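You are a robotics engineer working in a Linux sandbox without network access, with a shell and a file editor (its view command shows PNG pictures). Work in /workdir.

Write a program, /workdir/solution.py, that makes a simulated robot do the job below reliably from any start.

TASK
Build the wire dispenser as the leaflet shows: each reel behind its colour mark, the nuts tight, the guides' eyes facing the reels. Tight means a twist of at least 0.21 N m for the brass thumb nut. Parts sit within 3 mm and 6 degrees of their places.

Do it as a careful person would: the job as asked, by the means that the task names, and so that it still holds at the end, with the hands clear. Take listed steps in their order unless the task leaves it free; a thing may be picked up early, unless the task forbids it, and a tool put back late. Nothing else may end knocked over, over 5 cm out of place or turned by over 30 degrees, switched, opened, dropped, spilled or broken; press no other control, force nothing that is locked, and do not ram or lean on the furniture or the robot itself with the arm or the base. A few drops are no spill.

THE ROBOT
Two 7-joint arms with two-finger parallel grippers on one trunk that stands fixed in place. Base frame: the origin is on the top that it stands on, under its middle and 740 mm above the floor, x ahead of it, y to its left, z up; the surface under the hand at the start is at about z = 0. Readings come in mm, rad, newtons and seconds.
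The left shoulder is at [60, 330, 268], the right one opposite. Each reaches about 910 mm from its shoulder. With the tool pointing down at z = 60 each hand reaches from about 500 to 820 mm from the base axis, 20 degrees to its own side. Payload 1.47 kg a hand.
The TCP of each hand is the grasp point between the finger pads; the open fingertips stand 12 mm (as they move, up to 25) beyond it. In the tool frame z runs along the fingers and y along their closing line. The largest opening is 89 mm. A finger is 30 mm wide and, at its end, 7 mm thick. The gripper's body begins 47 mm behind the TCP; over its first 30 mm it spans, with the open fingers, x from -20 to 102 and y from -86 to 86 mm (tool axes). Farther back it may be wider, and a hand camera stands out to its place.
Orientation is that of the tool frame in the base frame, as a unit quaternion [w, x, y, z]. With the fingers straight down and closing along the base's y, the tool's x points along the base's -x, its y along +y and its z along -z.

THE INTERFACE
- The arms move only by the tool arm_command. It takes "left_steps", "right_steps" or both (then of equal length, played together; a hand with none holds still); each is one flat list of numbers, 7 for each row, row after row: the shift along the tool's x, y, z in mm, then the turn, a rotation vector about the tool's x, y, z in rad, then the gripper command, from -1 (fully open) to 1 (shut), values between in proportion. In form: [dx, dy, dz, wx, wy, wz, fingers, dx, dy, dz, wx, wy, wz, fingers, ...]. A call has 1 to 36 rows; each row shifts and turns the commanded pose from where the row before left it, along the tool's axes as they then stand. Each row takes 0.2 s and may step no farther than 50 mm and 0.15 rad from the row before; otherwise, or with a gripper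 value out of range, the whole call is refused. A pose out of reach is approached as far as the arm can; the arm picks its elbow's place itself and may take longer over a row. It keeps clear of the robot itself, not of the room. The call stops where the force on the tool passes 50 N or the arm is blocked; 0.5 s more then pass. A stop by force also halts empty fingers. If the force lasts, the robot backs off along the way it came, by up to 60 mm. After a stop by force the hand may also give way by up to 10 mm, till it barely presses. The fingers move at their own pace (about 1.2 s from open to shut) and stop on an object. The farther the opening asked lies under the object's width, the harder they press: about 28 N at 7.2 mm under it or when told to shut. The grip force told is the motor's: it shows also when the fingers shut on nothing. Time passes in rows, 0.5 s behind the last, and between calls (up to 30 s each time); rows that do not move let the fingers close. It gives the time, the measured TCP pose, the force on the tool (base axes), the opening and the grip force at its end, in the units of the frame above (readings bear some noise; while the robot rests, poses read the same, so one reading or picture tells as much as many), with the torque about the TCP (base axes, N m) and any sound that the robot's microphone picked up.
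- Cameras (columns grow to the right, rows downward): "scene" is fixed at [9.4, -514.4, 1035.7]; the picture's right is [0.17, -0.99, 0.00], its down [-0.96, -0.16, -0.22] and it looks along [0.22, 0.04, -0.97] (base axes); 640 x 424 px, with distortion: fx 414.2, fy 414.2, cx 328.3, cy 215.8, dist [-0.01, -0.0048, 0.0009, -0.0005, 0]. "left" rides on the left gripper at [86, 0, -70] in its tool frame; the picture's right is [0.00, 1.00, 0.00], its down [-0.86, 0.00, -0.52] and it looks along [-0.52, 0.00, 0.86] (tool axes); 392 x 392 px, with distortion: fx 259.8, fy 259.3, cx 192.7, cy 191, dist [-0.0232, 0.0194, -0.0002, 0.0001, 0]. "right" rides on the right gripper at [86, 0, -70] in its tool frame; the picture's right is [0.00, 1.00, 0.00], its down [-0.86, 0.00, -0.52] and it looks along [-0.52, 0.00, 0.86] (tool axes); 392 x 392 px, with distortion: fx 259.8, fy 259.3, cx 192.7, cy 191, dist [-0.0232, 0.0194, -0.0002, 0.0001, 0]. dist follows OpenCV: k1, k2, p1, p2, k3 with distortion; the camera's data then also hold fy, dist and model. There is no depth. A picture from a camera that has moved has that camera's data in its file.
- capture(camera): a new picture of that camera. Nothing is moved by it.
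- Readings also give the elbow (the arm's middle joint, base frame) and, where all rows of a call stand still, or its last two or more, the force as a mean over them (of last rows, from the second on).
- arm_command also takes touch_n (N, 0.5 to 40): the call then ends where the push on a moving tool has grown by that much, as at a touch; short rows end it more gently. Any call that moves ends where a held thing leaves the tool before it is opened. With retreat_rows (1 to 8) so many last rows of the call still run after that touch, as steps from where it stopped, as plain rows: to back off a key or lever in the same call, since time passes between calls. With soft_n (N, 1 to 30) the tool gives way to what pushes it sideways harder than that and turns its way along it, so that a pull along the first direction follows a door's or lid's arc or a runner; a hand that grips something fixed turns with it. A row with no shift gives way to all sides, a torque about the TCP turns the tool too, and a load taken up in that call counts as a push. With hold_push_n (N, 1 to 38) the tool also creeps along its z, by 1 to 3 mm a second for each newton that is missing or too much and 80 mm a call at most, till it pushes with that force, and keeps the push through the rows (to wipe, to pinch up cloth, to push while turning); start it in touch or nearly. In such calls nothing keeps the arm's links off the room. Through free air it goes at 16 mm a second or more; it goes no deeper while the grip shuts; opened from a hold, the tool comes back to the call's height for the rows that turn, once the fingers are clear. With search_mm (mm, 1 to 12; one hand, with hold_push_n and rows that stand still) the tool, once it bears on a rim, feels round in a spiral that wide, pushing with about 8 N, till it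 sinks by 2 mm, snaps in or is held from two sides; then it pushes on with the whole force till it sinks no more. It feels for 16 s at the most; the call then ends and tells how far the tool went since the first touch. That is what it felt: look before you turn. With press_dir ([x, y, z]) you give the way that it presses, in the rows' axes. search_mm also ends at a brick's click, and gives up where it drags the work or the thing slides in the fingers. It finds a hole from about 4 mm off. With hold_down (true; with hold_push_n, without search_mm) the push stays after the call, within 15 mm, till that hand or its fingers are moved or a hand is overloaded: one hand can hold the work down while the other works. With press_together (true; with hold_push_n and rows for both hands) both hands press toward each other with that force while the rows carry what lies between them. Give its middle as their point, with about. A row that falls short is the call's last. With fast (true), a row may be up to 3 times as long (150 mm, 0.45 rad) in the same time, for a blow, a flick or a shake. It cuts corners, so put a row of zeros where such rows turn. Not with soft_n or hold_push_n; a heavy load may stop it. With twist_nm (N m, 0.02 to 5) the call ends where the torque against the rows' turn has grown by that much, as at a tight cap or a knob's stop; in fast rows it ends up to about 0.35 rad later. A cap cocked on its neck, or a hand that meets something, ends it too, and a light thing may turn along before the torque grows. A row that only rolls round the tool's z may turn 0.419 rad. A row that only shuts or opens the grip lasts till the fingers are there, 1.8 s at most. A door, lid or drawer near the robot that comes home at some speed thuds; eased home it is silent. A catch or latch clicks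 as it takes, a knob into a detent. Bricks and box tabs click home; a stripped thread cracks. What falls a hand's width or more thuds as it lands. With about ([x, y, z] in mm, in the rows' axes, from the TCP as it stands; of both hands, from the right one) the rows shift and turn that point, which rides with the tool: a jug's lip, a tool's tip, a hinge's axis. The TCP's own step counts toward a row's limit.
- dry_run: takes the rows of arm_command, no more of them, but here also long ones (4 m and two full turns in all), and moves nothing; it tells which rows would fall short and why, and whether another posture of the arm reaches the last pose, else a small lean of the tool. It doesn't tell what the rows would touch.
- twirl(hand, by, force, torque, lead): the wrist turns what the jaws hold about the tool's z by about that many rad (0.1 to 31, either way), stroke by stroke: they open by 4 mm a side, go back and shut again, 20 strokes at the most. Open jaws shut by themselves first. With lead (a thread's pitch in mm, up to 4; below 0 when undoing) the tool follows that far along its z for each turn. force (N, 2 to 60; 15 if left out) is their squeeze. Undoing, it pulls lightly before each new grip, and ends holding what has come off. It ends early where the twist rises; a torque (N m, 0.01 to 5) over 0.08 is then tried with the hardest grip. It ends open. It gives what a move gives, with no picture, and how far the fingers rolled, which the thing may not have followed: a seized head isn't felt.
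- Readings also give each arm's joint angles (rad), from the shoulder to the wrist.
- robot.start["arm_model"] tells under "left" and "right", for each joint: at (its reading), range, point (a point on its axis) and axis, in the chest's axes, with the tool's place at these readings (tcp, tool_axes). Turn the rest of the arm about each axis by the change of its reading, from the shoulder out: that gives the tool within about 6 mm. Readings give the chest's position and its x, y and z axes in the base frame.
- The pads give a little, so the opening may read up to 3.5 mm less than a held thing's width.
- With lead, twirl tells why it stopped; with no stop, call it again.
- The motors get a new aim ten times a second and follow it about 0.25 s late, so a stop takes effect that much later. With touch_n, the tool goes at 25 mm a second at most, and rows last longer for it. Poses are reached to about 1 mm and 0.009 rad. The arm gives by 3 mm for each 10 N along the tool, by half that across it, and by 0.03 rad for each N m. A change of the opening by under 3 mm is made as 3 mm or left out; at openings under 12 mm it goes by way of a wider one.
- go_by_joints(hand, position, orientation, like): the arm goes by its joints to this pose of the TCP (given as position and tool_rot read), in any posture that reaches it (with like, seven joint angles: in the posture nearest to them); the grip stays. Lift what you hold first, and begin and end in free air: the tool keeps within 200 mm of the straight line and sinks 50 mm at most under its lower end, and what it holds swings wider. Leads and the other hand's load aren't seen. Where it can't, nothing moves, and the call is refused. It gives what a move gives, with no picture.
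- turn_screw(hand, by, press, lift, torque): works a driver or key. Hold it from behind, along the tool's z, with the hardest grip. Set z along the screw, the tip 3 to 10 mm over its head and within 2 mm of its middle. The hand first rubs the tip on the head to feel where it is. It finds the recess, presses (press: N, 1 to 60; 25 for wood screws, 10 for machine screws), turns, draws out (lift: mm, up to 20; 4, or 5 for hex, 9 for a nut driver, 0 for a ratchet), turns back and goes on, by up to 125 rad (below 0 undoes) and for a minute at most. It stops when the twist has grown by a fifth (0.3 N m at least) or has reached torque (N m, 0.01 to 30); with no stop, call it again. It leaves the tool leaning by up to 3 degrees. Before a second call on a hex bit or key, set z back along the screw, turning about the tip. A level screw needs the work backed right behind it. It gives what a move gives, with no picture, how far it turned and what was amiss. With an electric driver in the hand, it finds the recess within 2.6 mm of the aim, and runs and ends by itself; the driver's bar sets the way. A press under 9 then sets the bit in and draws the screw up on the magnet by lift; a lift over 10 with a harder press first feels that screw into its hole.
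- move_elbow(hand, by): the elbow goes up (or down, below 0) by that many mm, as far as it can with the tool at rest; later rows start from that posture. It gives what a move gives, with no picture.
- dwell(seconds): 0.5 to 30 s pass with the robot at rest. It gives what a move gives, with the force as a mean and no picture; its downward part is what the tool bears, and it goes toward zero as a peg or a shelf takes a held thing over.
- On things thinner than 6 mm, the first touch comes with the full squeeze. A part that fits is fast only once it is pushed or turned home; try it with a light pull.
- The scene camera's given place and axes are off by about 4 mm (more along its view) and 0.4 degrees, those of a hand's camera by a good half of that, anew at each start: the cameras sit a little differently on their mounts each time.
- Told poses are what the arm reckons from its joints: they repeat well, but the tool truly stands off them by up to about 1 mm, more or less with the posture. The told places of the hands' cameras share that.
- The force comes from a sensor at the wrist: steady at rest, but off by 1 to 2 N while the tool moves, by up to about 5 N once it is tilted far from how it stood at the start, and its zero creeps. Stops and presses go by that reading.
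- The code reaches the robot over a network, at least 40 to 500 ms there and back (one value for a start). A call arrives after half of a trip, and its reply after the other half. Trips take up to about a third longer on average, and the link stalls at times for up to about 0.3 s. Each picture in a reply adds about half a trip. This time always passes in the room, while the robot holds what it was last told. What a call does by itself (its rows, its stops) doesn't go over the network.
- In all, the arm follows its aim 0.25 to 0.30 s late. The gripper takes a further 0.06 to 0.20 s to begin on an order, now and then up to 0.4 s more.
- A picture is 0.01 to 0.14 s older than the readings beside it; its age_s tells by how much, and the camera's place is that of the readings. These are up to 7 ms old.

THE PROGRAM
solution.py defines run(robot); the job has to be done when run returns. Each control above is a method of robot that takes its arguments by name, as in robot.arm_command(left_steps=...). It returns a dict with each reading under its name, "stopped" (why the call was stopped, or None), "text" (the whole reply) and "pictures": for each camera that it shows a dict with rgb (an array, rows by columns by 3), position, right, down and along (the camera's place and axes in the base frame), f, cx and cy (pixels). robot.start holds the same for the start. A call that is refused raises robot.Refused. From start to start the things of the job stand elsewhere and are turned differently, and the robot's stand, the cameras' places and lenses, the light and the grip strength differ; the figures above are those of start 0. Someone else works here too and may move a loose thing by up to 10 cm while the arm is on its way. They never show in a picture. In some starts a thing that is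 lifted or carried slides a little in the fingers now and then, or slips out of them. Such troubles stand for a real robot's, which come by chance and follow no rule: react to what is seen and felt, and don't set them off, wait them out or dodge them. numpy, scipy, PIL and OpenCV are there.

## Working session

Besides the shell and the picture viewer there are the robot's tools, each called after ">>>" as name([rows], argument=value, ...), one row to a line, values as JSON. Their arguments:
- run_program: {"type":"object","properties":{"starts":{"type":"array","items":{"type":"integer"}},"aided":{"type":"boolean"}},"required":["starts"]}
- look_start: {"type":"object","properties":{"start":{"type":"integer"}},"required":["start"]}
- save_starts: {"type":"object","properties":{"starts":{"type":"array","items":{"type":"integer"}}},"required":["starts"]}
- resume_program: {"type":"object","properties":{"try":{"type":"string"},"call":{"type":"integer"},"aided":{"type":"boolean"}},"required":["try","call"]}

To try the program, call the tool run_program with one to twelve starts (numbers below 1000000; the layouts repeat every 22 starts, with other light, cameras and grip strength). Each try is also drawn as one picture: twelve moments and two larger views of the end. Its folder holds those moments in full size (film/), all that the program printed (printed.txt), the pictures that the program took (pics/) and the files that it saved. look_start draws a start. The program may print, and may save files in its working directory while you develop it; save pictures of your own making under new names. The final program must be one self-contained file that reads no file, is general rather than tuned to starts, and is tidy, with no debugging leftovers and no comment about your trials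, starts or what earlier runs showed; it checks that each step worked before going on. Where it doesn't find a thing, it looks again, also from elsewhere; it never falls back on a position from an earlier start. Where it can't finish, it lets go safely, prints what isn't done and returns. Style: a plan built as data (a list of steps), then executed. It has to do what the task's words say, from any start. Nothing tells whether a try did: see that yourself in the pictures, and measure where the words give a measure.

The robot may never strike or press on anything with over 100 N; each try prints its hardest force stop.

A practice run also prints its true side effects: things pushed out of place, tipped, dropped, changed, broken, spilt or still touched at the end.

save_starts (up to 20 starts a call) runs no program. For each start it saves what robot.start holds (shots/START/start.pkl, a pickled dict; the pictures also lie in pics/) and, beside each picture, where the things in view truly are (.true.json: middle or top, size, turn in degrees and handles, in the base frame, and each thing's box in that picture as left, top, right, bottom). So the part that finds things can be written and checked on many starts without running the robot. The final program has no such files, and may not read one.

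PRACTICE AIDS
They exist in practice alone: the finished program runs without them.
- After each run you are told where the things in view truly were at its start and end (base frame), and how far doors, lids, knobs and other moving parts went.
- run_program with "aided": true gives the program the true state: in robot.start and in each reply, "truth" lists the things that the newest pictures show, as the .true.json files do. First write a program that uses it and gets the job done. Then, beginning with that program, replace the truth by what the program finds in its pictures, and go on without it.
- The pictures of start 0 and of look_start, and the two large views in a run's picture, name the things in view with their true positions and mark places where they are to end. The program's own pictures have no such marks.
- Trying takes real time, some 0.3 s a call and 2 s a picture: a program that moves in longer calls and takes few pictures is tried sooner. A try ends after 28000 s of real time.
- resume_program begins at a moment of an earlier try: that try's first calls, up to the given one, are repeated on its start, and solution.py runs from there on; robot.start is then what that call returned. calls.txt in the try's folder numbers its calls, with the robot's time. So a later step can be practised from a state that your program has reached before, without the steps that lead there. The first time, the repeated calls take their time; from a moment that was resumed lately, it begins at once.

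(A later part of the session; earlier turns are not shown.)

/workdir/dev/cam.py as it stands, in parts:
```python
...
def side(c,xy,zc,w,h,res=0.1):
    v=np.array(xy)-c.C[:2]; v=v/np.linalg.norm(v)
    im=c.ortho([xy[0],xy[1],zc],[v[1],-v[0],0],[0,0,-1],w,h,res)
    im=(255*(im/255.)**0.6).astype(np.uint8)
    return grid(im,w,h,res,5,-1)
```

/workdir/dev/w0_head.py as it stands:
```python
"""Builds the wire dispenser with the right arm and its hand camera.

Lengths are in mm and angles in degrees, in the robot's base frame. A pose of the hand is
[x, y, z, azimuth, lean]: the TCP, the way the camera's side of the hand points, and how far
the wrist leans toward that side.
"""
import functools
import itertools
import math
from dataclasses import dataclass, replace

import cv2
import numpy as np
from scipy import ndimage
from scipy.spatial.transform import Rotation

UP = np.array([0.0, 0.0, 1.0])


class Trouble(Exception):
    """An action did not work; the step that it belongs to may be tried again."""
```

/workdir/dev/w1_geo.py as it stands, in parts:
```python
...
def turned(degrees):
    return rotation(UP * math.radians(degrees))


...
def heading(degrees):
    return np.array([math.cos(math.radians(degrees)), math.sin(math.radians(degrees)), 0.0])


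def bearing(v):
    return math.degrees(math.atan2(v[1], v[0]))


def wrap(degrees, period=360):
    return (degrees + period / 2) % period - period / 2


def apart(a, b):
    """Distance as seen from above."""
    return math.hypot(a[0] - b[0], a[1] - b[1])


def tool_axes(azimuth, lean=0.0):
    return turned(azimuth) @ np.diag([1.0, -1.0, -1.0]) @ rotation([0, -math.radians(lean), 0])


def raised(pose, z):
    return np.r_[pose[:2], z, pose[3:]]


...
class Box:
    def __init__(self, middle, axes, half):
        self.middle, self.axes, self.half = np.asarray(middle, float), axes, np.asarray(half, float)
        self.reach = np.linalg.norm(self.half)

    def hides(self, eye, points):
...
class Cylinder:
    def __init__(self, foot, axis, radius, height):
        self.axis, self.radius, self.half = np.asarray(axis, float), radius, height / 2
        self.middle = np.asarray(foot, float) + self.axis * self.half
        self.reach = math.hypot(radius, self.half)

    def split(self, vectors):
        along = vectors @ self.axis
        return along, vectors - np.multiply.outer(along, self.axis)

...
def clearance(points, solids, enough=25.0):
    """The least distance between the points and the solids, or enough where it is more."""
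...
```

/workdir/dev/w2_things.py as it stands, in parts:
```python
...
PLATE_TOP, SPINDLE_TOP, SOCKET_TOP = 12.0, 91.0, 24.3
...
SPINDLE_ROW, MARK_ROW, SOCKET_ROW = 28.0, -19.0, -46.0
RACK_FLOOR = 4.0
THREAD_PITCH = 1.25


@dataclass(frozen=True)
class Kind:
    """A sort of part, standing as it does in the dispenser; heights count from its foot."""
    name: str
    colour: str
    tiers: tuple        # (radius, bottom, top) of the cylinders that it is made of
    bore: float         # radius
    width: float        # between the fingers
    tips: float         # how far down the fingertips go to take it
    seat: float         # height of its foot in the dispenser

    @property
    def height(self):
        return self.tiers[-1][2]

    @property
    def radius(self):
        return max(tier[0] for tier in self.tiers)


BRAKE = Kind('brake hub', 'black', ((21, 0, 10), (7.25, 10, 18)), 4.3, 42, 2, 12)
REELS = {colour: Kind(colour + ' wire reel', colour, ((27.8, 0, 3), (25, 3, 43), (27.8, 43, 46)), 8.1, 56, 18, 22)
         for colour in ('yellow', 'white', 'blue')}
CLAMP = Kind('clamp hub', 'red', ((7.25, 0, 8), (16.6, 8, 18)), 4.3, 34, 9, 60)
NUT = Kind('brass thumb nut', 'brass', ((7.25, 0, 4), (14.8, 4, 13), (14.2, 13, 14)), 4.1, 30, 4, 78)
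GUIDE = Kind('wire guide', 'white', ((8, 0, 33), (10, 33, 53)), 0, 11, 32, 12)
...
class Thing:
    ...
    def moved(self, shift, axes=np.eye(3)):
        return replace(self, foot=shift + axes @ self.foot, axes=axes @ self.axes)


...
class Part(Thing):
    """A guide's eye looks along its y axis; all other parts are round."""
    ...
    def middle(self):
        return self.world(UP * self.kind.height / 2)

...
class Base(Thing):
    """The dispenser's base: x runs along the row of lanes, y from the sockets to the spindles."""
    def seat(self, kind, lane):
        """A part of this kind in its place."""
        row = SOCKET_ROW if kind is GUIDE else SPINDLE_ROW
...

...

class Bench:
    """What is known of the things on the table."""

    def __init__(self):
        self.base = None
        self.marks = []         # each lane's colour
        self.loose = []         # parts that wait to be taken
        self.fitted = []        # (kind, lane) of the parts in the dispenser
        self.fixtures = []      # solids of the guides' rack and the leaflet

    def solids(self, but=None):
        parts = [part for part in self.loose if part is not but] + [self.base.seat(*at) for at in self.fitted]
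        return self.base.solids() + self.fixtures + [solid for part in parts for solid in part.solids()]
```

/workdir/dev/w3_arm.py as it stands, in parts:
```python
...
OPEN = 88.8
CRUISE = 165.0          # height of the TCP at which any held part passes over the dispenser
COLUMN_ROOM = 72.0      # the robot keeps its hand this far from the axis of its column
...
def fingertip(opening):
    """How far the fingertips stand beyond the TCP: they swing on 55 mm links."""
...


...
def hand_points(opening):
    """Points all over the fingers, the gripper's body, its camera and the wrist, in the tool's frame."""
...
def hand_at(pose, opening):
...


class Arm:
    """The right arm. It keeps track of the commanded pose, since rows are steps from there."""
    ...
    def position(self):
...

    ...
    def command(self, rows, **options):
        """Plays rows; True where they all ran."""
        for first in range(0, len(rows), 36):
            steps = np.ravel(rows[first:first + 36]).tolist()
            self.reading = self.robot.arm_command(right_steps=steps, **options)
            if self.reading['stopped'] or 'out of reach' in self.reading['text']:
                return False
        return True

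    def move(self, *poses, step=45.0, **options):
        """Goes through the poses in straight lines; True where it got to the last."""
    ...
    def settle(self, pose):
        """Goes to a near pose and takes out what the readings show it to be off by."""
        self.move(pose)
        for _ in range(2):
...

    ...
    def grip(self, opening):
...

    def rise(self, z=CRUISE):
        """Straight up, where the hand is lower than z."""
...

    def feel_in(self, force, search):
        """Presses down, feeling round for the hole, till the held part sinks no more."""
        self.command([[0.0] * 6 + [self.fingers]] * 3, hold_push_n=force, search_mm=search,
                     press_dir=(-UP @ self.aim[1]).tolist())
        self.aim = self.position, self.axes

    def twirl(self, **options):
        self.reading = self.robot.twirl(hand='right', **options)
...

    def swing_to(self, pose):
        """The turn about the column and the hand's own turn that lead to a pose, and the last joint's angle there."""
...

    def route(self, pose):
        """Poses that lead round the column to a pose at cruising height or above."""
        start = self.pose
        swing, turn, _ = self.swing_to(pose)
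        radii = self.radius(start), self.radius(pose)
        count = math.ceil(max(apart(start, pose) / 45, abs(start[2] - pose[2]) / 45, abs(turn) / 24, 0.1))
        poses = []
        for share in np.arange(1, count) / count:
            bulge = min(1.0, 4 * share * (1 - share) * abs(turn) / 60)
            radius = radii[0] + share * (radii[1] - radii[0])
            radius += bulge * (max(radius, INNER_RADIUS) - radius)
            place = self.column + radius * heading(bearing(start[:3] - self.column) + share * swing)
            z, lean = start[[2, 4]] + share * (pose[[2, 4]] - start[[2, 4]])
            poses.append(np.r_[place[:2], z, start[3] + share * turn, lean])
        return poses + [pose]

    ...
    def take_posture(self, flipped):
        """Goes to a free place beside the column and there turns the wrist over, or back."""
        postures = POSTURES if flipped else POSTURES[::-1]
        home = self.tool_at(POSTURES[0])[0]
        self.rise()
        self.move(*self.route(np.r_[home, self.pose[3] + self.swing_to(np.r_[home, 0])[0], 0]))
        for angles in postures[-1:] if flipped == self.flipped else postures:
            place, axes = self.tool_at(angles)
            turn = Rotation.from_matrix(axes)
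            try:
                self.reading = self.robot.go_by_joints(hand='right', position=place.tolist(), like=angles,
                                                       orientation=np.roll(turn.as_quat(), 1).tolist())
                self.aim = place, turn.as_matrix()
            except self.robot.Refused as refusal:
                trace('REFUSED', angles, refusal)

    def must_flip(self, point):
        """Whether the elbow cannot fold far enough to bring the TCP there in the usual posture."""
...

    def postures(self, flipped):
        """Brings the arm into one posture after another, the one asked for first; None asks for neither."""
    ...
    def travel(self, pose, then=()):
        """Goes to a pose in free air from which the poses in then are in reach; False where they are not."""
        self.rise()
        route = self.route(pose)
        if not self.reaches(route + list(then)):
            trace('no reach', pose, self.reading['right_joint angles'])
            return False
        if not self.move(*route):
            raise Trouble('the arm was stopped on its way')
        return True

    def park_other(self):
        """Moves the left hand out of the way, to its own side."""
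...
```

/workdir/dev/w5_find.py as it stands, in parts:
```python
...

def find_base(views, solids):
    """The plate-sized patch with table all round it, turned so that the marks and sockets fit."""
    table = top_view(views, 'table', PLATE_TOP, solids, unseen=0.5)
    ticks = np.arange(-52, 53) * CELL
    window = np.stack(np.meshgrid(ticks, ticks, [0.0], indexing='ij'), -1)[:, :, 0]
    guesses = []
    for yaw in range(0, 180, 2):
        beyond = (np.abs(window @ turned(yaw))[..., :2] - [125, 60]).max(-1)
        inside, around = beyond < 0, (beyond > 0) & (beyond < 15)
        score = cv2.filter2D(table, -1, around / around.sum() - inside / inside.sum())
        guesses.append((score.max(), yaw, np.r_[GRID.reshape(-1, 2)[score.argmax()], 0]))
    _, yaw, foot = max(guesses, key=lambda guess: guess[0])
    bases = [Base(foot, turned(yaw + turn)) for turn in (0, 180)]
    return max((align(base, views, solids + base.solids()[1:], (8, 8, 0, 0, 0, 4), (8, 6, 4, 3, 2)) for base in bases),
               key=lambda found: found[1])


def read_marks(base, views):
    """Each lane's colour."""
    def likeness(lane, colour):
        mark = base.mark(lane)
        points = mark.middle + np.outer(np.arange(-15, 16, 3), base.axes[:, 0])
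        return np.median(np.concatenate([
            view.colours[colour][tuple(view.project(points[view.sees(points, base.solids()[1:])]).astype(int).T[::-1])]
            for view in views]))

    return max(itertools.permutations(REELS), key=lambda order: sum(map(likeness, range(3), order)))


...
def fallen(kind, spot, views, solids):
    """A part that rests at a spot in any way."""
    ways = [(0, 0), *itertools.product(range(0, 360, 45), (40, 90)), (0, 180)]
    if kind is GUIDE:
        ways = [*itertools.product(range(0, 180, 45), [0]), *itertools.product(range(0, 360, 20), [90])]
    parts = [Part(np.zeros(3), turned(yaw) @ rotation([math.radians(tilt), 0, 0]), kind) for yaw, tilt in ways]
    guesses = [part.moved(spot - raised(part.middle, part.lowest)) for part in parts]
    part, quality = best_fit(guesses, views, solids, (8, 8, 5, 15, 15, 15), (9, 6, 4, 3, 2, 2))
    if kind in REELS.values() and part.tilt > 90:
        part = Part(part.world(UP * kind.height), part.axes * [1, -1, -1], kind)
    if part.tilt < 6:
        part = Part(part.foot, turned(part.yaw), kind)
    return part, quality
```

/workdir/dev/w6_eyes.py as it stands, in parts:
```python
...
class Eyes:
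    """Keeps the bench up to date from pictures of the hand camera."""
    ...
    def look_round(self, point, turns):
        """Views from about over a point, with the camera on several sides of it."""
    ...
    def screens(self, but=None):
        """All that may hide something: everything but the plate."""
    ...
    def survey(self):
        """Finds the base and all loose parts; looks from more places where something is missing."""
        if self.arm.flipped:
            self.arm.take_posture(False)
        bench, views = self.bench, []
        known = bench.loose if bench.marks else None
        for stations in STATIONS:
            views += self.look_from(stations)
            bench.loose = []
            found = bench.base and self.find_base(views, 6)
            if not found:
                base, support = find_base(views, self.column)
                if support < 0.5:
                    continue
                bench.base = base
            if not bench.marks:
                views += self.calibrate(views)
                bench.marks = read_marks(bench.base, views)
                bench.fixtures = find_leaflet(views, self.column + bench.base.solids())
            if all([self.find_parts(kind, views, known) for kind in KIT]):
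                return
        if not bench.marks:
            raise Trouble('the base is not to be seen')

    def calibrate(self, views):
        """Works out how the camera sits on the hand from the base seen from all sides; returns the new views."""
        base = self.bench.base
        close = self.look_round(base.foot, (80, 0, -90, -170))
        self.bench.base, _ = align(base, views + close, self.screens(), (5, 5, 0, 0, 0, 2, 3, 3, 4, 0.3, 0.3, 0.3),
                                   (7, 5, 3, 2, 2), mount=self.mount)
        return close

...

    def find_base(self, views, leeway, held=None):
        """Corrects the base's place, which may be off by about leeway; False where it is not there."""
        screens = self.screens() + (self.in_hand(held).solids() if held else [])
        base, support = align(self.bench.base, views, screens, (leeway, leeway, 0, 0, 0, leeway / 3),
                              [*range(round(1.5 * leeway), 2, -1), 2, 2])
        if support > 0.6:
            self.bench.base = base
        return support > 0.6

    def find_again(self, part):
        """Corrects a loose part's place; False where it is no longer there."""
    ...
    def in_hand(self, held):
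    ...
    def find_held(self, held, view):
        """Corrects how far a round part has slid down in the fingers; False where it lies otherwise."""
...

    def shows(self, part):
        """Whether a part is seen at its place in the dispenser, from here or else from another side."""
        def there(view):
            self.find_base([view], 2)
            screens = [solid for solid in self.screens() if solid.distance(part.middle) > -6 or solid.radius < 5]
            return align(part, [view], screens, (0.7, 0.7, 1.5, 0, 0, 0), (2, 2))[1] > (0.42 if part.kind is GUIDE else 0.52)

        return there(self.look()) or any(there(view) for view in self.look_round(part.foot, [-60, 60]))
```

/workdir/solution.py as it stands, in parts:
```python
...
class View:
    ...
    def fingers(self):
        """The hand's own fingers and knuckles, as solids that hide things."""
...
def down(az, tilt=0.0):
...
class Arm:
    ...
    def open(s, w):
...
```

```bash
cd /workdir; python - <<'E'
s=open('dev/w0_head.py').read()
s=s.replace("dataclass, replace","dataclass, field, replace")
s+='''

class Slipped(Trouble):
    """The held part has left the fingers."""
'''
open('dev/w0_head.py','w').write(s)

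s=open('dev/w2_things.py').read()
a=s.index('class Bench:')
s=s[:a]+'''@dataclass
class Bench:
    """What is known of the things on the table."""
    base: Base = None
    marks: tuple = ()                               # each lane's colour
    loose: list = field(default_factory=list)       # parts that wait to be taken
    fitted: list = field(default_factory=list)      # (kind, lane) of the parts in the dispenser
    fixtures: list = field(default_factory=list)    # solids of the guides' rack and the leaflet

    def solids(self, but=None):
        """The plate first, then all the rest, but for one loose or fitted part."""
        parts = [part for part in self.loose if part is not but]
        parts += [self.base.seat(*entry) for entry in self.fitted if entry != but]
        return self.base.solids() + self.fixtures + [solid for part in parts for solid in part.solids()]
'''
s=s.replace('''    @property
    def lowest(self):
        return min(solid.hull()[:, 2].min() for solid in self.solids())
''','''    @property
    def hull(self):
        return np.vstack([solid.hull() for solid in self.solids()])

    @property
    def lowest(self):
        return self.hull[:, 2].min()
''')
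s=s.replace("RACK_FLOOR = 4.0\n","RACK_FLOOR = 4.0                                # a guide's foot stands this high in its rack\nTHREAD_LENGTH = 7.0                             # a nut is run down this far\n")
open('dev/w2_things.py','w').write(s)

s=open('dev/w3_arm.py').read()
s=s.replace('''            if self.reading['stopped'] or 'out of reach' in self.reading['text']:
''','''            if 'left the tool' in str(self.reading['stopped']):
                self.aim = self.position, self.axes
                raise Slipped('the part has left the fingers')
            if self.reading['stopped'] or 'out of reach' in self.reading['text']:
''')
s=s.replace('''        """Presses down, feeling round for the hole, till the held part sinks no more."""''','''        """Presses down, feeling round for the hole; True where the held part has sunk in or is held in it."""''')
s=s.replace('''press_dir=(-UP @ self.aim[1]).tolist())
        self.aim = self.position, self.axes
''','''press_dir=(-UP @ self.aim[1]).tolist())
        self.aim = self.position, self.axes
        return 'held from two sides' in str(self.reading['stopped'])
''')
s=s.replace('''            except self.robot.Refused as refusal:
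                trace('REFUSED', angles, refusal)
''','''            except self.robot.Refused:
                continue
''')
s=s.replace("            trace('no reach', pose, self.reading['right_joint angles'])\n","")
s=s.replace("abs(turn) / 24, 0.1))","abs(turn) / 24,\n                              abs(start[4] - pose[4]) / 16, 0.1))")
open('dev/w3_arm.py','w').write(s)

s=open('dev/w5_find.py').read()
a=s.index('def find_base('); b=s.index('def read_marks')
t=s[a:b]
t=t.replace('def find_base(views, solids):\n    """The plate-sized patch with table all round it, turned so that the marks and sockets fit."""','def guess_base(views, solids):\n    """The two ways that the base can stand on the plate-sized patch that has table all round it."""')
t=t[:t.index('    bases = [')]+'    return [Base(foot, turned(yaw + turn)) for turn in (0, 180)]\n\n\n'
s=s[:a]+t+s[b:]
s=s.replace('''        part = Part(part.foot, turned(part.yaw), kind)
    return part, quality''','''        part = Part(part.foot, turned(part.yaw), kind)
    return part.moved(-UP * part.lowest * (part.lowest < 3)), quality''')
open('dev/w5_find.py','w').write(s)

s=open('dev/w6_eyes.py').read()
s=s.replace('''            found = bench.base and self.find_base(views, 6)
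            if not found:
                base, support = find_base(views, self.column)
                if support < 0.5:
                    continue
                bench.base = base
''','''            if not self.search_base(views):
                continue
''')
s=s.replace('''    def calibrate(self, views):''','''    def search_base(self, views):
        """Finds the base wherever it stands; False where the views do not show it."""
        guesses = guess_base(views, self.column) + ([self.bench.base] if self.bench.base else [])
        base, support = max((align(guess, views, self.column + replace(self.bench, base=guess).solids()[1:],
                                   (8, 8, 0, 0, 0, 4), (9, 7, 5, 4, 3, 2)) for guess in guesses), key=lambda found: found[1])
        if support > 0.5:
            self.bench.base = base
        return support > 0.5

    def calibrate(self, views):''')
a=s.index('    def shows(')
s=s[:a]+'''    def shows(self, kind, lane, lift=0.0):
        """Whether a fitted part is seen at its place, or lift over it, from here or else from another side."""
        def there(view):
            self.find_base(view, 2)
            part = self.bench.base.seat(kind, lane).moved(UP * lift)
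            _, support = align(part, [view], self.screens(but=(kind, lane)), (0.7, 0.7, 1.5, 0, 0, 0), (2, 2))
            return support > (0.42 if kind is GUIDE else 0.52)

        place = self.bench.base.seat(kind, lane).foot
        if apart(self.arm.position, place) < 40 and there(self.look()):
            return True
        return any(there(view) for view in self.look_round(place, (0, 45)))
'''
s=s.replace('''    def find_base(self, views, leeway, held=None):''','''    def find_base(self, view, leeway, held=None):''').replace("align(self.bench.base, views, screens, (leeway","align(self.bench.base, [view], screens, (leeway")
open('dev/w6_eyes.py','w').write(s)
E
cat > dev/w7_job.py <<'E'


# ---------------------------------------------------------------- the job

GAP = 8.0               # between each open finger and a part
LEANS = (-60.0, 35.0)   # how far the hand can lean with its fingertips at the table
SOCKET_RADIUS = 141.0   # a guide can be put into a socket this far from the column
TORQUE = 0.34           # N m, on a nut
ATTEMPTS = 5


def grasps(part):
    """Poses that take a standing part, with the lowest corner of the fingertips at its kind's height."""
    kind = part.kind
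    azimuths = part.yaw + np.array([0, 180]) if kind is GUIDE else np.arange(0, 360, 15)
    for lean in (0, 12, 24):
        corner = min(9.0, lean / 2)
        anchor = part.foot + UP * (kind.tips + (15 - corner) * math.sin(math.radians(lean)))
        for azimuth in azimuths:
            yield np.r_[anchor - tool_axes(azimuth, lean) @ [corner, 0, fingertip(kind.width)], azimuth, lean]


def righting_grasps(part, width):
    """Poses that take a fallen part across its axis, so that leaning the hand turns it toward upright."""
    anchor = part.middle if part.kind in REELS.values() else max(part.solids(), key=lambda solid: solid.girth).middle
    azimuths = bearing(part.axes[:, 2]) + np.arange(0, 360, 180 if part.tilt < 170 else 15)
    for azimuth, lean in itertools.product(azimuths, (LEANS[0], -55, -40, -20, 0, 15, 30, LEANS[1])):
        for depth, corner in ((12, 0), (6, 0), (5, 6), (4, 9), (3, 11.5)):
            on_pad = [corner * np.sign(lean), 0, fingertip(width) - depth]
            pose = np.r_[anchor - tool_axes(azimuth, lean) @ on_pad, azimuth, lean]
            if hand_at(pose, width)[:, 2].min() > 0.2:
                yield pose
                break


def upright_lean(held):
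    """The lean of the hand at which a held part stands upright."""
    return math.degrees(math.atan2(-held.axes[0, 2], -held.axes[2, 2]))


def holding(held, foot, azimuth):
    """The pose that stands a held part upright with its foot there."""
    lean = upright_lean(held)
    return np.r_[foot - tool_axes(azimuth, lean) @ held.foot, azimuth, lean]


class Job:
    def __init__(self, robot):
        self.arm, self.bench = Arm(robot), Bench()
        self.eyes = Eyes(self.arm, self.bench)
        self.held = None        # the part in the fingers, in the tool's frame
        self.width = 0.0        # what it measures between them

    def room(self, pose, opening, solids):
        """How far the hand stays from the solids, the table and the arm's column."""
        points = hand_at(pose, opening)
        column = np.linalg.norm(points[:, :2] - self.arm.column[:2], axis=1).min() - COLUMN_ROOM
        return min(clearance(points, solids, 10.0), column + 2, 10.0 if points[:, 2].min() > 0 else -1.0)

    def go_over(self, poses, opening, solids, flipped=None, penalty=lambda pose: 0.0):
        """Goes above the best of the poses that the arm can come straight down to, and returns that pose."""
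        def cost(entry):
            room, pose = entry
            _, turn, joint = self.arm.swing_to(pose)
            return penalty(pose) + 0.3 * abs(pose[4]) - room + max(0, abs(joint) - 115) / 10 + abs(turn) / 90

        roomy = [(room, pose) for pose in poses if (room := self.room(pose, opening, solids)) > 1.5]
        if roomy:
            for _ in self.arm.postures(self.arm.must_flip(roomy[0][1]) or flipped):
                for _, pose in sorted(roomy, key=cost)[:4]:
                    if self.arm.travel(raised(pose, CRUISE), [pose]):
                        return pose
        raise Trouble('no room for the hand')

    def choose(self, kind):
        """The loose part of a kind that stands best and has most room round it."""
        parts = [part for part in self.bench.loose if part.kind is kind]
        if not parts:
            raise Trouble('no %s is to be seen' % kind.name)
        return min(parts, key=lambda part: part.tilt - clearance(part.middle[None], self.bench.solids(but=part), 60.0))

    def take(self, part, flipped):
        """Grips a loose part and lifts it, looking on the way down that it is still there."""
        def poses():
            return righting_grasps(part, width) if part.tilt > 1 else grasps(part)

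        def tilt_left(pose):
            lean = upright_lean(part.moved(np.zeros(3), tool_axes(*pose[3:]).T))
            return abs(lean - np.clip(lean, *LEANS))

        arm, name = self.arm, part.kind.name
        width = 2 * GUIDE.radius if part.kind is GUIDE and abs(part.axes[2, 1]) > 0.7 else part.kind.width
        arm.grip(OPEN)
        pose = self.go_over(poses(), width + 2 * GAP, self.bench.solids(but=part), flipped, tilt_left)
        for _ in range(2):
            if not self.eyes.find_again(part):
                raise Trouble('the %s is not where it was' % name)
            pose = min(poses(), key=lambda other: abs(wrap(other[3] - pose[3])) + abs(other[4] - pose[4]))
            arm.grip(width + 2 * GAP)
            arm.settle(raised(pose, pose[2] + 45))
        if not arm.move(pose, touch_n=6):
            raise Trouble('the fingers met something on their way to the %s' % name)
        arm.settle(pose)
        arm.grip(0)
        if not -8.5 < arm.opening - width < 2.5:
            arm.grip(width + 2 * GAP)
            raise Trouble('the fingers did not close on the %s' % name)
        self.bench.loose.remove(part)
        self.held, self.width = part.moved(-arm.position @ arm.axes, arm.axes.T), width
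        self.held.foot[1] = 0
        arm.move(raised(pose, pose[2] + 20), step=10)
        arm.rise()

    def holds(self):
        return self.held is not None and self.arm.opening > self.width - 8.5

    def let_go(self):
        self.arm.grip(self.width + 2 * GAP)
        self.held = None
        self.arm.rise()

    def put_down(self):
        """Sets the held part on a free place of the table, as near to upright as the hand can turn it."""
        arm, solids = self.arm, self.bench.solids()
        places = [arm.column + radius * heading(side) for radius in (290, 340, 390) for side in range(-65, 50, 8)]
        places.sort(key=lambda place: -clearance(place[None], solids, 200.0))
        lean = np.clip(upright_lean(self.held), *LEANS)
        points = np.vstack([hand_points(round(self.width)), self.held.hull])
        poses = []
        for place, turn in itertools.product(places[:4], range(0, 360, 30)):
            azimuth = bearing(place - arm.column) + turn
            axes = tool_axes(azimuth, lean)
            pose = np.r_[(place - axes @ self.held.middle)[:2], 1 - (points @ axes[2]).min(), azimuth, lean]
            if 280 < arm.radius(pose[:3] - 300 * axes[:, 2]) < 520:
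                poses.append(pose)
        pose = self.go_over(poses, self.width + 2 * GAP, solids)
        arm.move(raised(pose, pose[2] + 25))
        arm.move(raised(pose, pose[2] - 3), step=3, touch_n=3)
        self.let_go()

    def aim(self, leeway):
        """Sees afresh where the base stands and how far the held part has slid."""
        view = self.eyes.look()
        if not self.holds():
            raise Slipped('the part has left the fingers')
        if self.held.kind is not GUIDE and not self.eyes.find_held(self.held, view):
            raise Trouble('the %s lies askew in the fingers' % self.held.kind.name)
        return self.eyes.find_base(view, leeway, self.held)

    def put_in(self, lane):
        """Lowers the held part over its spindle, or into its socket, as far as the hand can follow."""
        arm, bench, kind = self.arm, self.bench, self.held.kind
        entry = SOCKET_TOP if kind is GUIDE else SPINDLE_TOP

        def at(height, turn):
            return holding(self.held, raised(bench.base.seat(kind, lane).foot, height), bench.base.yaw + turn)

        def goal():
            palm = hand_at(at(0, 0), 60)[np.abs(hand_points(60)[:, 1]) < 10, 2].min()
            return kind.seat if kind is GUIDE else max(kind.seat + THREAD_LENGTH * (kind is NUT), SPINDLE_TOP + 4 - palm)

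        place = bench.base.seat(kind, lane).foot
        poses = [at(goal(), turn) for turn in range(0, 360, 180 if kind is GUIDE else 15)]
        solids = [solid for solid in bench.solids() if kind is GUIDE or apart(solid.middle, place) > 1]
        turn = self.go_over(poses, kind.width + 2 * GAP, solids)[3] - bench.base.yaw
        if not self.aim(3):
            raise Trouble('the base is not where it was')
        arm.settle(at(entry + 16, turn))
        self.aim(1)
        arm.settle(at(entry + 16, turn))
        low, bears = at(goal(), turn), goal() < kind.seat + 0.1 or kind is NUT
        if arm.move(at(entry + 3, turn), touch_n=5):
            arm.settle(at(entry + 3, turn))
            arm.move(raised(low, low[2] - 2 * bears), touch_n=5)
        for _ in range(3):
            if arm.position[2] - low[2] < 2:
                return
            if not bears:
                arm.rise(low[2] + 80)
            found = arm.feel_in(7, 4)
            if kind is GUIDE and found:
                return
            if kind is not GUIDE:
                self.aim(1)
                low = at(goal(), turn)
        if arm.position[2] - low[2] >= 2:
            raise Trouble('the %s does not go in' % kind.name)

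    def empty_hand(self):
        self.arm.rise()
        if self.holds():
            self.put_down()
        self.held = None
        self.arm.grip(OPEN)

    def attempt(self, name, action, arguments):
        """Carries out a step of the plan, taking stock again after each trouble; False where it cannot be done."""
        for count in range(ATTEMPTS):
            try:
                if count:
                    self.empty_hand()
                    self.eyes.survey()
                action(self, *arguments)
                return True
            except (Trouble, self.arm.robot.Refused) as trouble:
                print('%s: %s' % (name, trouble))
        return False

    # The steps of the plan.

    def get_ready(self):
        self.arm.park_other()
        self.arm.take_posture(False)
        self.eyes.survey()

    def mount(self, kind, lane):
        """Fetches a part, standing it up first if it has fallen over, and puts it in its place."""
        part = self.choose(kind)
        for _ in range(3):
            if part.tilt > 1:
                self.take(part, None)
                self.put_down()
                self.eyes.survey()
                part = self.choose(kind)
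        if part.tilt > 1:
            raise Trouble('the %s does not stand up' % kind.name)
        self.take(part, self.arm.must_flip(self.bench.base.seat(kind, lane).foot) or (False if kind is NUT else None))
        try:
            self.put_in(lane)
        except Slipped:
            print('The %s has slipped out of the fingers.' % kind.name)
        self.let_go()
        self.bench.fitted.append((kind, lane))
        if not self.eyes.shows(kind, lane, THREAD_LENGTH * (kind is NUT)):
            self.bench.fitted.pop()
            raise Trouble('the %s is not in its place' % kind.name)

    def mount_reel(self, lane):
        self.mount(REELS[self.bench.marks[lane]], lane)

    def tighten(self, lane):
        """Runs a nut down till two tries in a row end at the torque, and looks that it is down."""
        arm, bench = self.arm, self.bench
        foot, opening = bench.base.seat(NUT, lane).foot, NUT.width + 2 * GAP
        place = foot + UP * (8.5 + fingertip(NUT.width))
        if arm.flipped:
            arm.take_posture(False)
        arm.grip(opening)
        solids = [solid for solid in bench.solids() if apart(solid.middle, foot) > 1]
        pose = self.go_over([np.r_[place, azimuth, 0] for azimuth in range(0, 360, 15)], opening, solids, False)
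        if not arm.move(pose, touch_n=6):
            raise Trouble('the fingers met something on their way to the nut')
        stops = 0
        for _ in range(7):
            arm.settle(np.r_[place, arm.pose[3], 0])
            arm.twirl(by=15.0, force=15, lead=THREAD_PITCH, torque=TORQUE)
            stops = stops + 1 if 'torque asked' in str(arm.reading['stopped']) else 0
            if stops > 1:
                break
        arm.grip(opening)
        arm.rise()
        if stops < 2 or not self.eyes.shows(NUT, lane):
            raise Trouble('the nut is not tight')

    def make_room(self):
        """Slides the base, by a reel, till the hand can get to all sockets past the arm's column."""
        arm, bench = self.arm, self.bench
        for _ in range(3):
            sockets = [bench.base.seat(GUIDE, lane).foot for lane in range(3)]
            lane = int(np.argmin([arm.radius(socket) for socket in sockets]))
            if arm.radius(sockets[lane]) >= SOCKET_RADIUS:
                return
            way = bench.base.axes[:, 1]
            length = next(length for length in itertools.count() if arm.radius(sockets[lane] + length * way) > SOCKET_RADIUS + 5)
            reel = bench.base.seat(REELS[bench.marks[lane]], lane)
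            solids = [solid for solid in bench.solids() if apart(solid.middle, reel.foot) > 1]
            opening = reel.kind.width + 2 * GAP
            arm.grip(opening)
            poses = [np.r_[reel.foot[:2], 55, bench.base.yaw + turn, 0] for turn in (0, 15, -15, 180, 165, 195)]
            pose = self.go_over(poses, opening, solids)
            if not arm.move(pose, touch_n=6):
                raise Trouble('the fingers met something on their way to the reel')
            arm.grip(0)
            arm.move(np.r_[pose[:3] + way * (length + 8), pose[3:]], step=3)
            arm.settle(np.r_[arm.position[:2], pose[2:]])
            arm.grip(opening)
            arm.rise()
            arm.grip(OPEN)
            self.eyes.survey()


def each_lane(name, action, *arguments):
    return [('%s %d' % (name, lane + 1), action, (*arguments, lane)) for lane in range(3)]


PLAN = [('find the kit', Job.get_ready, ()),
        *each_lane('brake hub', Job.mount, BRAKE),
        *each_lane('reel', Job.mount_reel),
        *each_lane('clamp hub', Job.mount, CLAMP),
        ('make room for the guides', Job.make_room, ()),
        *itertools.chain(*zip(each_lane('nut', Job.mount, NUT), each_lane('tighten nut', Job.tighten))),
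        *each_lane('guide', Job.mount, GUIDE)]


def run(robot):
    job = Job(robot)
    for done, step in enumerate(PLAN):
        if not job.attempt(*step):
            job.attempt('let go', Job.empty_hand, ())
            print('Not done: %s.' % ', '.join(name for name, _, _ in PLAN[done:]))
            return
    print('The dispenser is built.')
E
python - <<'E'
s=open('/workdir/dev/w1_geo.py').read()
s=s.replace("        self.reach = np.linalg.norm(self.half)\n","        self.reach, self.girth = np.linalg.norm(self.half), self.half[:2].max()\n").replace("        self.reach = math.hypot(radius, self.half)\n","        self.reach, self.girth = math.hypot(radius, self.half), radius\n")
open('/workdir/dev/w1_geo.py','w').write(s)
E
cat > dev/x_dev.py <<'E'


# ---- dev only: logging
import pickle, time, traceback
np.set_printoptions(precision=1, suppress=True, linewidth=200, floatmode='fixed', legacy='1.25')
_log = open('trace.txt', 'w')
_say = print
def trace(*a): _say(*a, file=_log, flush=True)
def print(*a): trace('PRINT', *a); _say(*a)
def short(x):
    if isinstance(x, Part): return '<%s %s tilt %.0f yaw %.0f>' % (x.kind.name, x.foot, x.tilt, x.yaw)
    if isinstance(x, Base): return '<base %s %.1f>' % (x.foot[:2], x.yaw)
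    if isinstance(x, Kind): return x.name
    if isinstance(x, View): return 'v%d' % x.n
    if isinstance(x, float): return '%.2f' % x
    if isinstance(x, (list, tuple)): return '[' + ' '.join(short(y) for y in x[:9]) + ']'
    if isinstance(x, (int, str, bool, np.ndarray, np.generic)) or x is None: return str(x)
    return '.'
class Spy:
    def __init__(s, robot): s.robot, s.start, s.Refused, s.n, s.truth, s.picture = robot, robot.start, robot.Refused, 0, None, None
    def __getattr__(s, name):
        def call(**k):
            try: r = getattr(s.robot, name)(**k)
            except s.Refused as e: trace('   REFUSED', name, str(e)[:150]); raise
            s.n += 1
            if name == 'capture': s.truth, s.picture = r.get('truth'), r['pictures']['right']; return r
            if name == 'dry_run':
                if 'fall short' in r['text']: trace('   call', s.n, 'no reach', r['text'][:160].replace('\n', '|'))
                return r
            odd = [l for l in r['text'].split('\n') if not l.startswith(('left', 'right_', 'chest', 'clock', 'truth', 'right joints', 'strokes', 'every row'))]
            if odd: trace('   call', s.n, name, np.array(r['right_position']), ' | '.join(odd).replace('; the commanded pose', '#').split('#')[0][:170])
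            return r
        return call
def logged(cls, name, after=lambda s, *a: ''):
    f = getattr(cls, name)
    def g(s, *a, **k):
        r = f(s, *a, **k)
        trace(' ', name, *[short(x) for x in a if short(x) != '.'][:3], '->', short(r), after(s, *a))
        return r
    setattr(cls, name, g)
_look, _count, _qual = Eyes.look, [0], [0]
def look(s):
    v = _look(s); _count[0] += 1; v.n = _count[0]; b = s.bench; spy = s.arm.robot
    pickle.dump({'picture': spy.picture, 'reading': {k: x for k, x in s.arm.reading.items() if k not in ('pictures', 'truth')}, 'truth': spy.truth, 'mount': s.mount.copy(), 'call': spy.n,
                 'fitted': [(k.name, l) for k, l in b.fitted], 'base': b.base and (b.base.foot, b.base.yaw), 'loose': [(p.kind.name, p.foot, p.axes) for p in b.loose]}, open('v%03d.pkl' % v.n, 'wb'))
    return v
Eyes.look = look
_align, _best, _fallen = align, best_fit, fallen
def align(*a, **k):
    r = _align(*a, **k); _qual[0] = r[1]; return r
def best_fit(*a):
    r = _best(*a); _qual[0] = r[1]; return r
def fallen(kind, spot, views, solids):
    r = _fallen(kind, spot, views, solids); trace('    fallen', short(views), short(r)); return r
logged(Eyes, 'survey', lambda s: 'v%d %s mount %s %s\n     ' % (_count[0], short(s.bench.base), s.mount, s.bench.marks) + ' '.join('%s%s%s' % (p.kind.name[:5], p.foot.round().astype(int).tolist(), '' if p.tilt < 1 else 'TILT%.0f' % p.tilt) for p in s.bench.loose))
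logged(Eyes, 'search_base', lambda s, *a: short(s.bench.base))
logged(Eyes, 'find_again', lambda s, *a: 'v%d q %.2f' % (_count[0], _qual[0]))
logged(Eyes, 'find_base', lambda s, *a: '%s q %.2f' % (short(s.bench.base), _qual[0]))
logged(Eyes, 'find_held'); logged(Eyes, 'shows', lambda s, *a: 'v%d q %.2f' % (_count[0], _qual[0]))
logged(Job, 'go_over', lambda s, *a: np.array(s.arm.reading['right_joint angles']))
logged(Job, 'take', lambda s, *a: 'w %.1f' % s.arm.opening); logged(Job, 'put_down'); logged(Arm, 'take_posture'); logged(Arm, 'feel_in')
logged(Job, 'put_in', lambda s, *a: 'foot %s' % (s.eyes.in_hand(s.held).foot - s.bench.base.seat(s.held.kind, a[0]).foot))
_attempt, _run = Job.attempt, run
def attempt(s, name, *a):
    trace('==', name, 't', s.arm.reading['clock'], 'call', s.arm.robot.n); return _attempt(s, name, *a)
Job.attempt = attempt
def run(robot):
    try: _run(Spy(robot))
    except Exception: trace(traceback.format_exc()); raise
E
cat > dev/build.sh <<'E'
#!/bin/bash
# build.sh [extra dev files]: the final modules plus extras
/workdir/dev/mk.sh w0_head.py w1_geo.py w2_things.py w3_arm.py w4_view.py w5_find.py w6_eyes.py w7_job.py "$@"
E
chmod +x dev/build.sh; dev/build.sh x_dev.py; python -c "import numpy; print(numpy.__version__)"; python -m pyflakes solution.py 2>&1 | head; wc -l solution.py
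```

```text
2.3.5
python3.13: No module named pyflakes
1327 solution.py
```

```bash
cd /workdir; ls; ls dev; wc -l dev/w*.py dev/x_dev.py
```

```text
__pycache__
dev
pics
runs
shots
solution.py
start0
tmp
build.sh
cam.py
e1.py
e10.py
e11.py
e12.py
e2.py
e3.py
e4.py
e5.py
e6.py
e7.py
e8.py
e9.py
lib0.py
lib1.py
mk.sh
off.py
show.py
v_cam.py
v_edge.py
v_head.py
v_kin.py
w0_head.py
w1_geo.py
w2_things.py
w3_arm.py
w4_view.py
w5_find.py
w6_eyes.py
w7_job.py
x_dev.py
x_truth.py
   25 dev/w0_head.py
  117 dev/w1_geo.py
  141 dev/w2_things.py
  228 dev/w3_arm.py
  186 dev/w4_view.py
  107 dev/w5_find.py
  142 dev/w6_eyes.py
  312 dev/w7_job.py
   69 dev/x_dev.py
 1327 total
```

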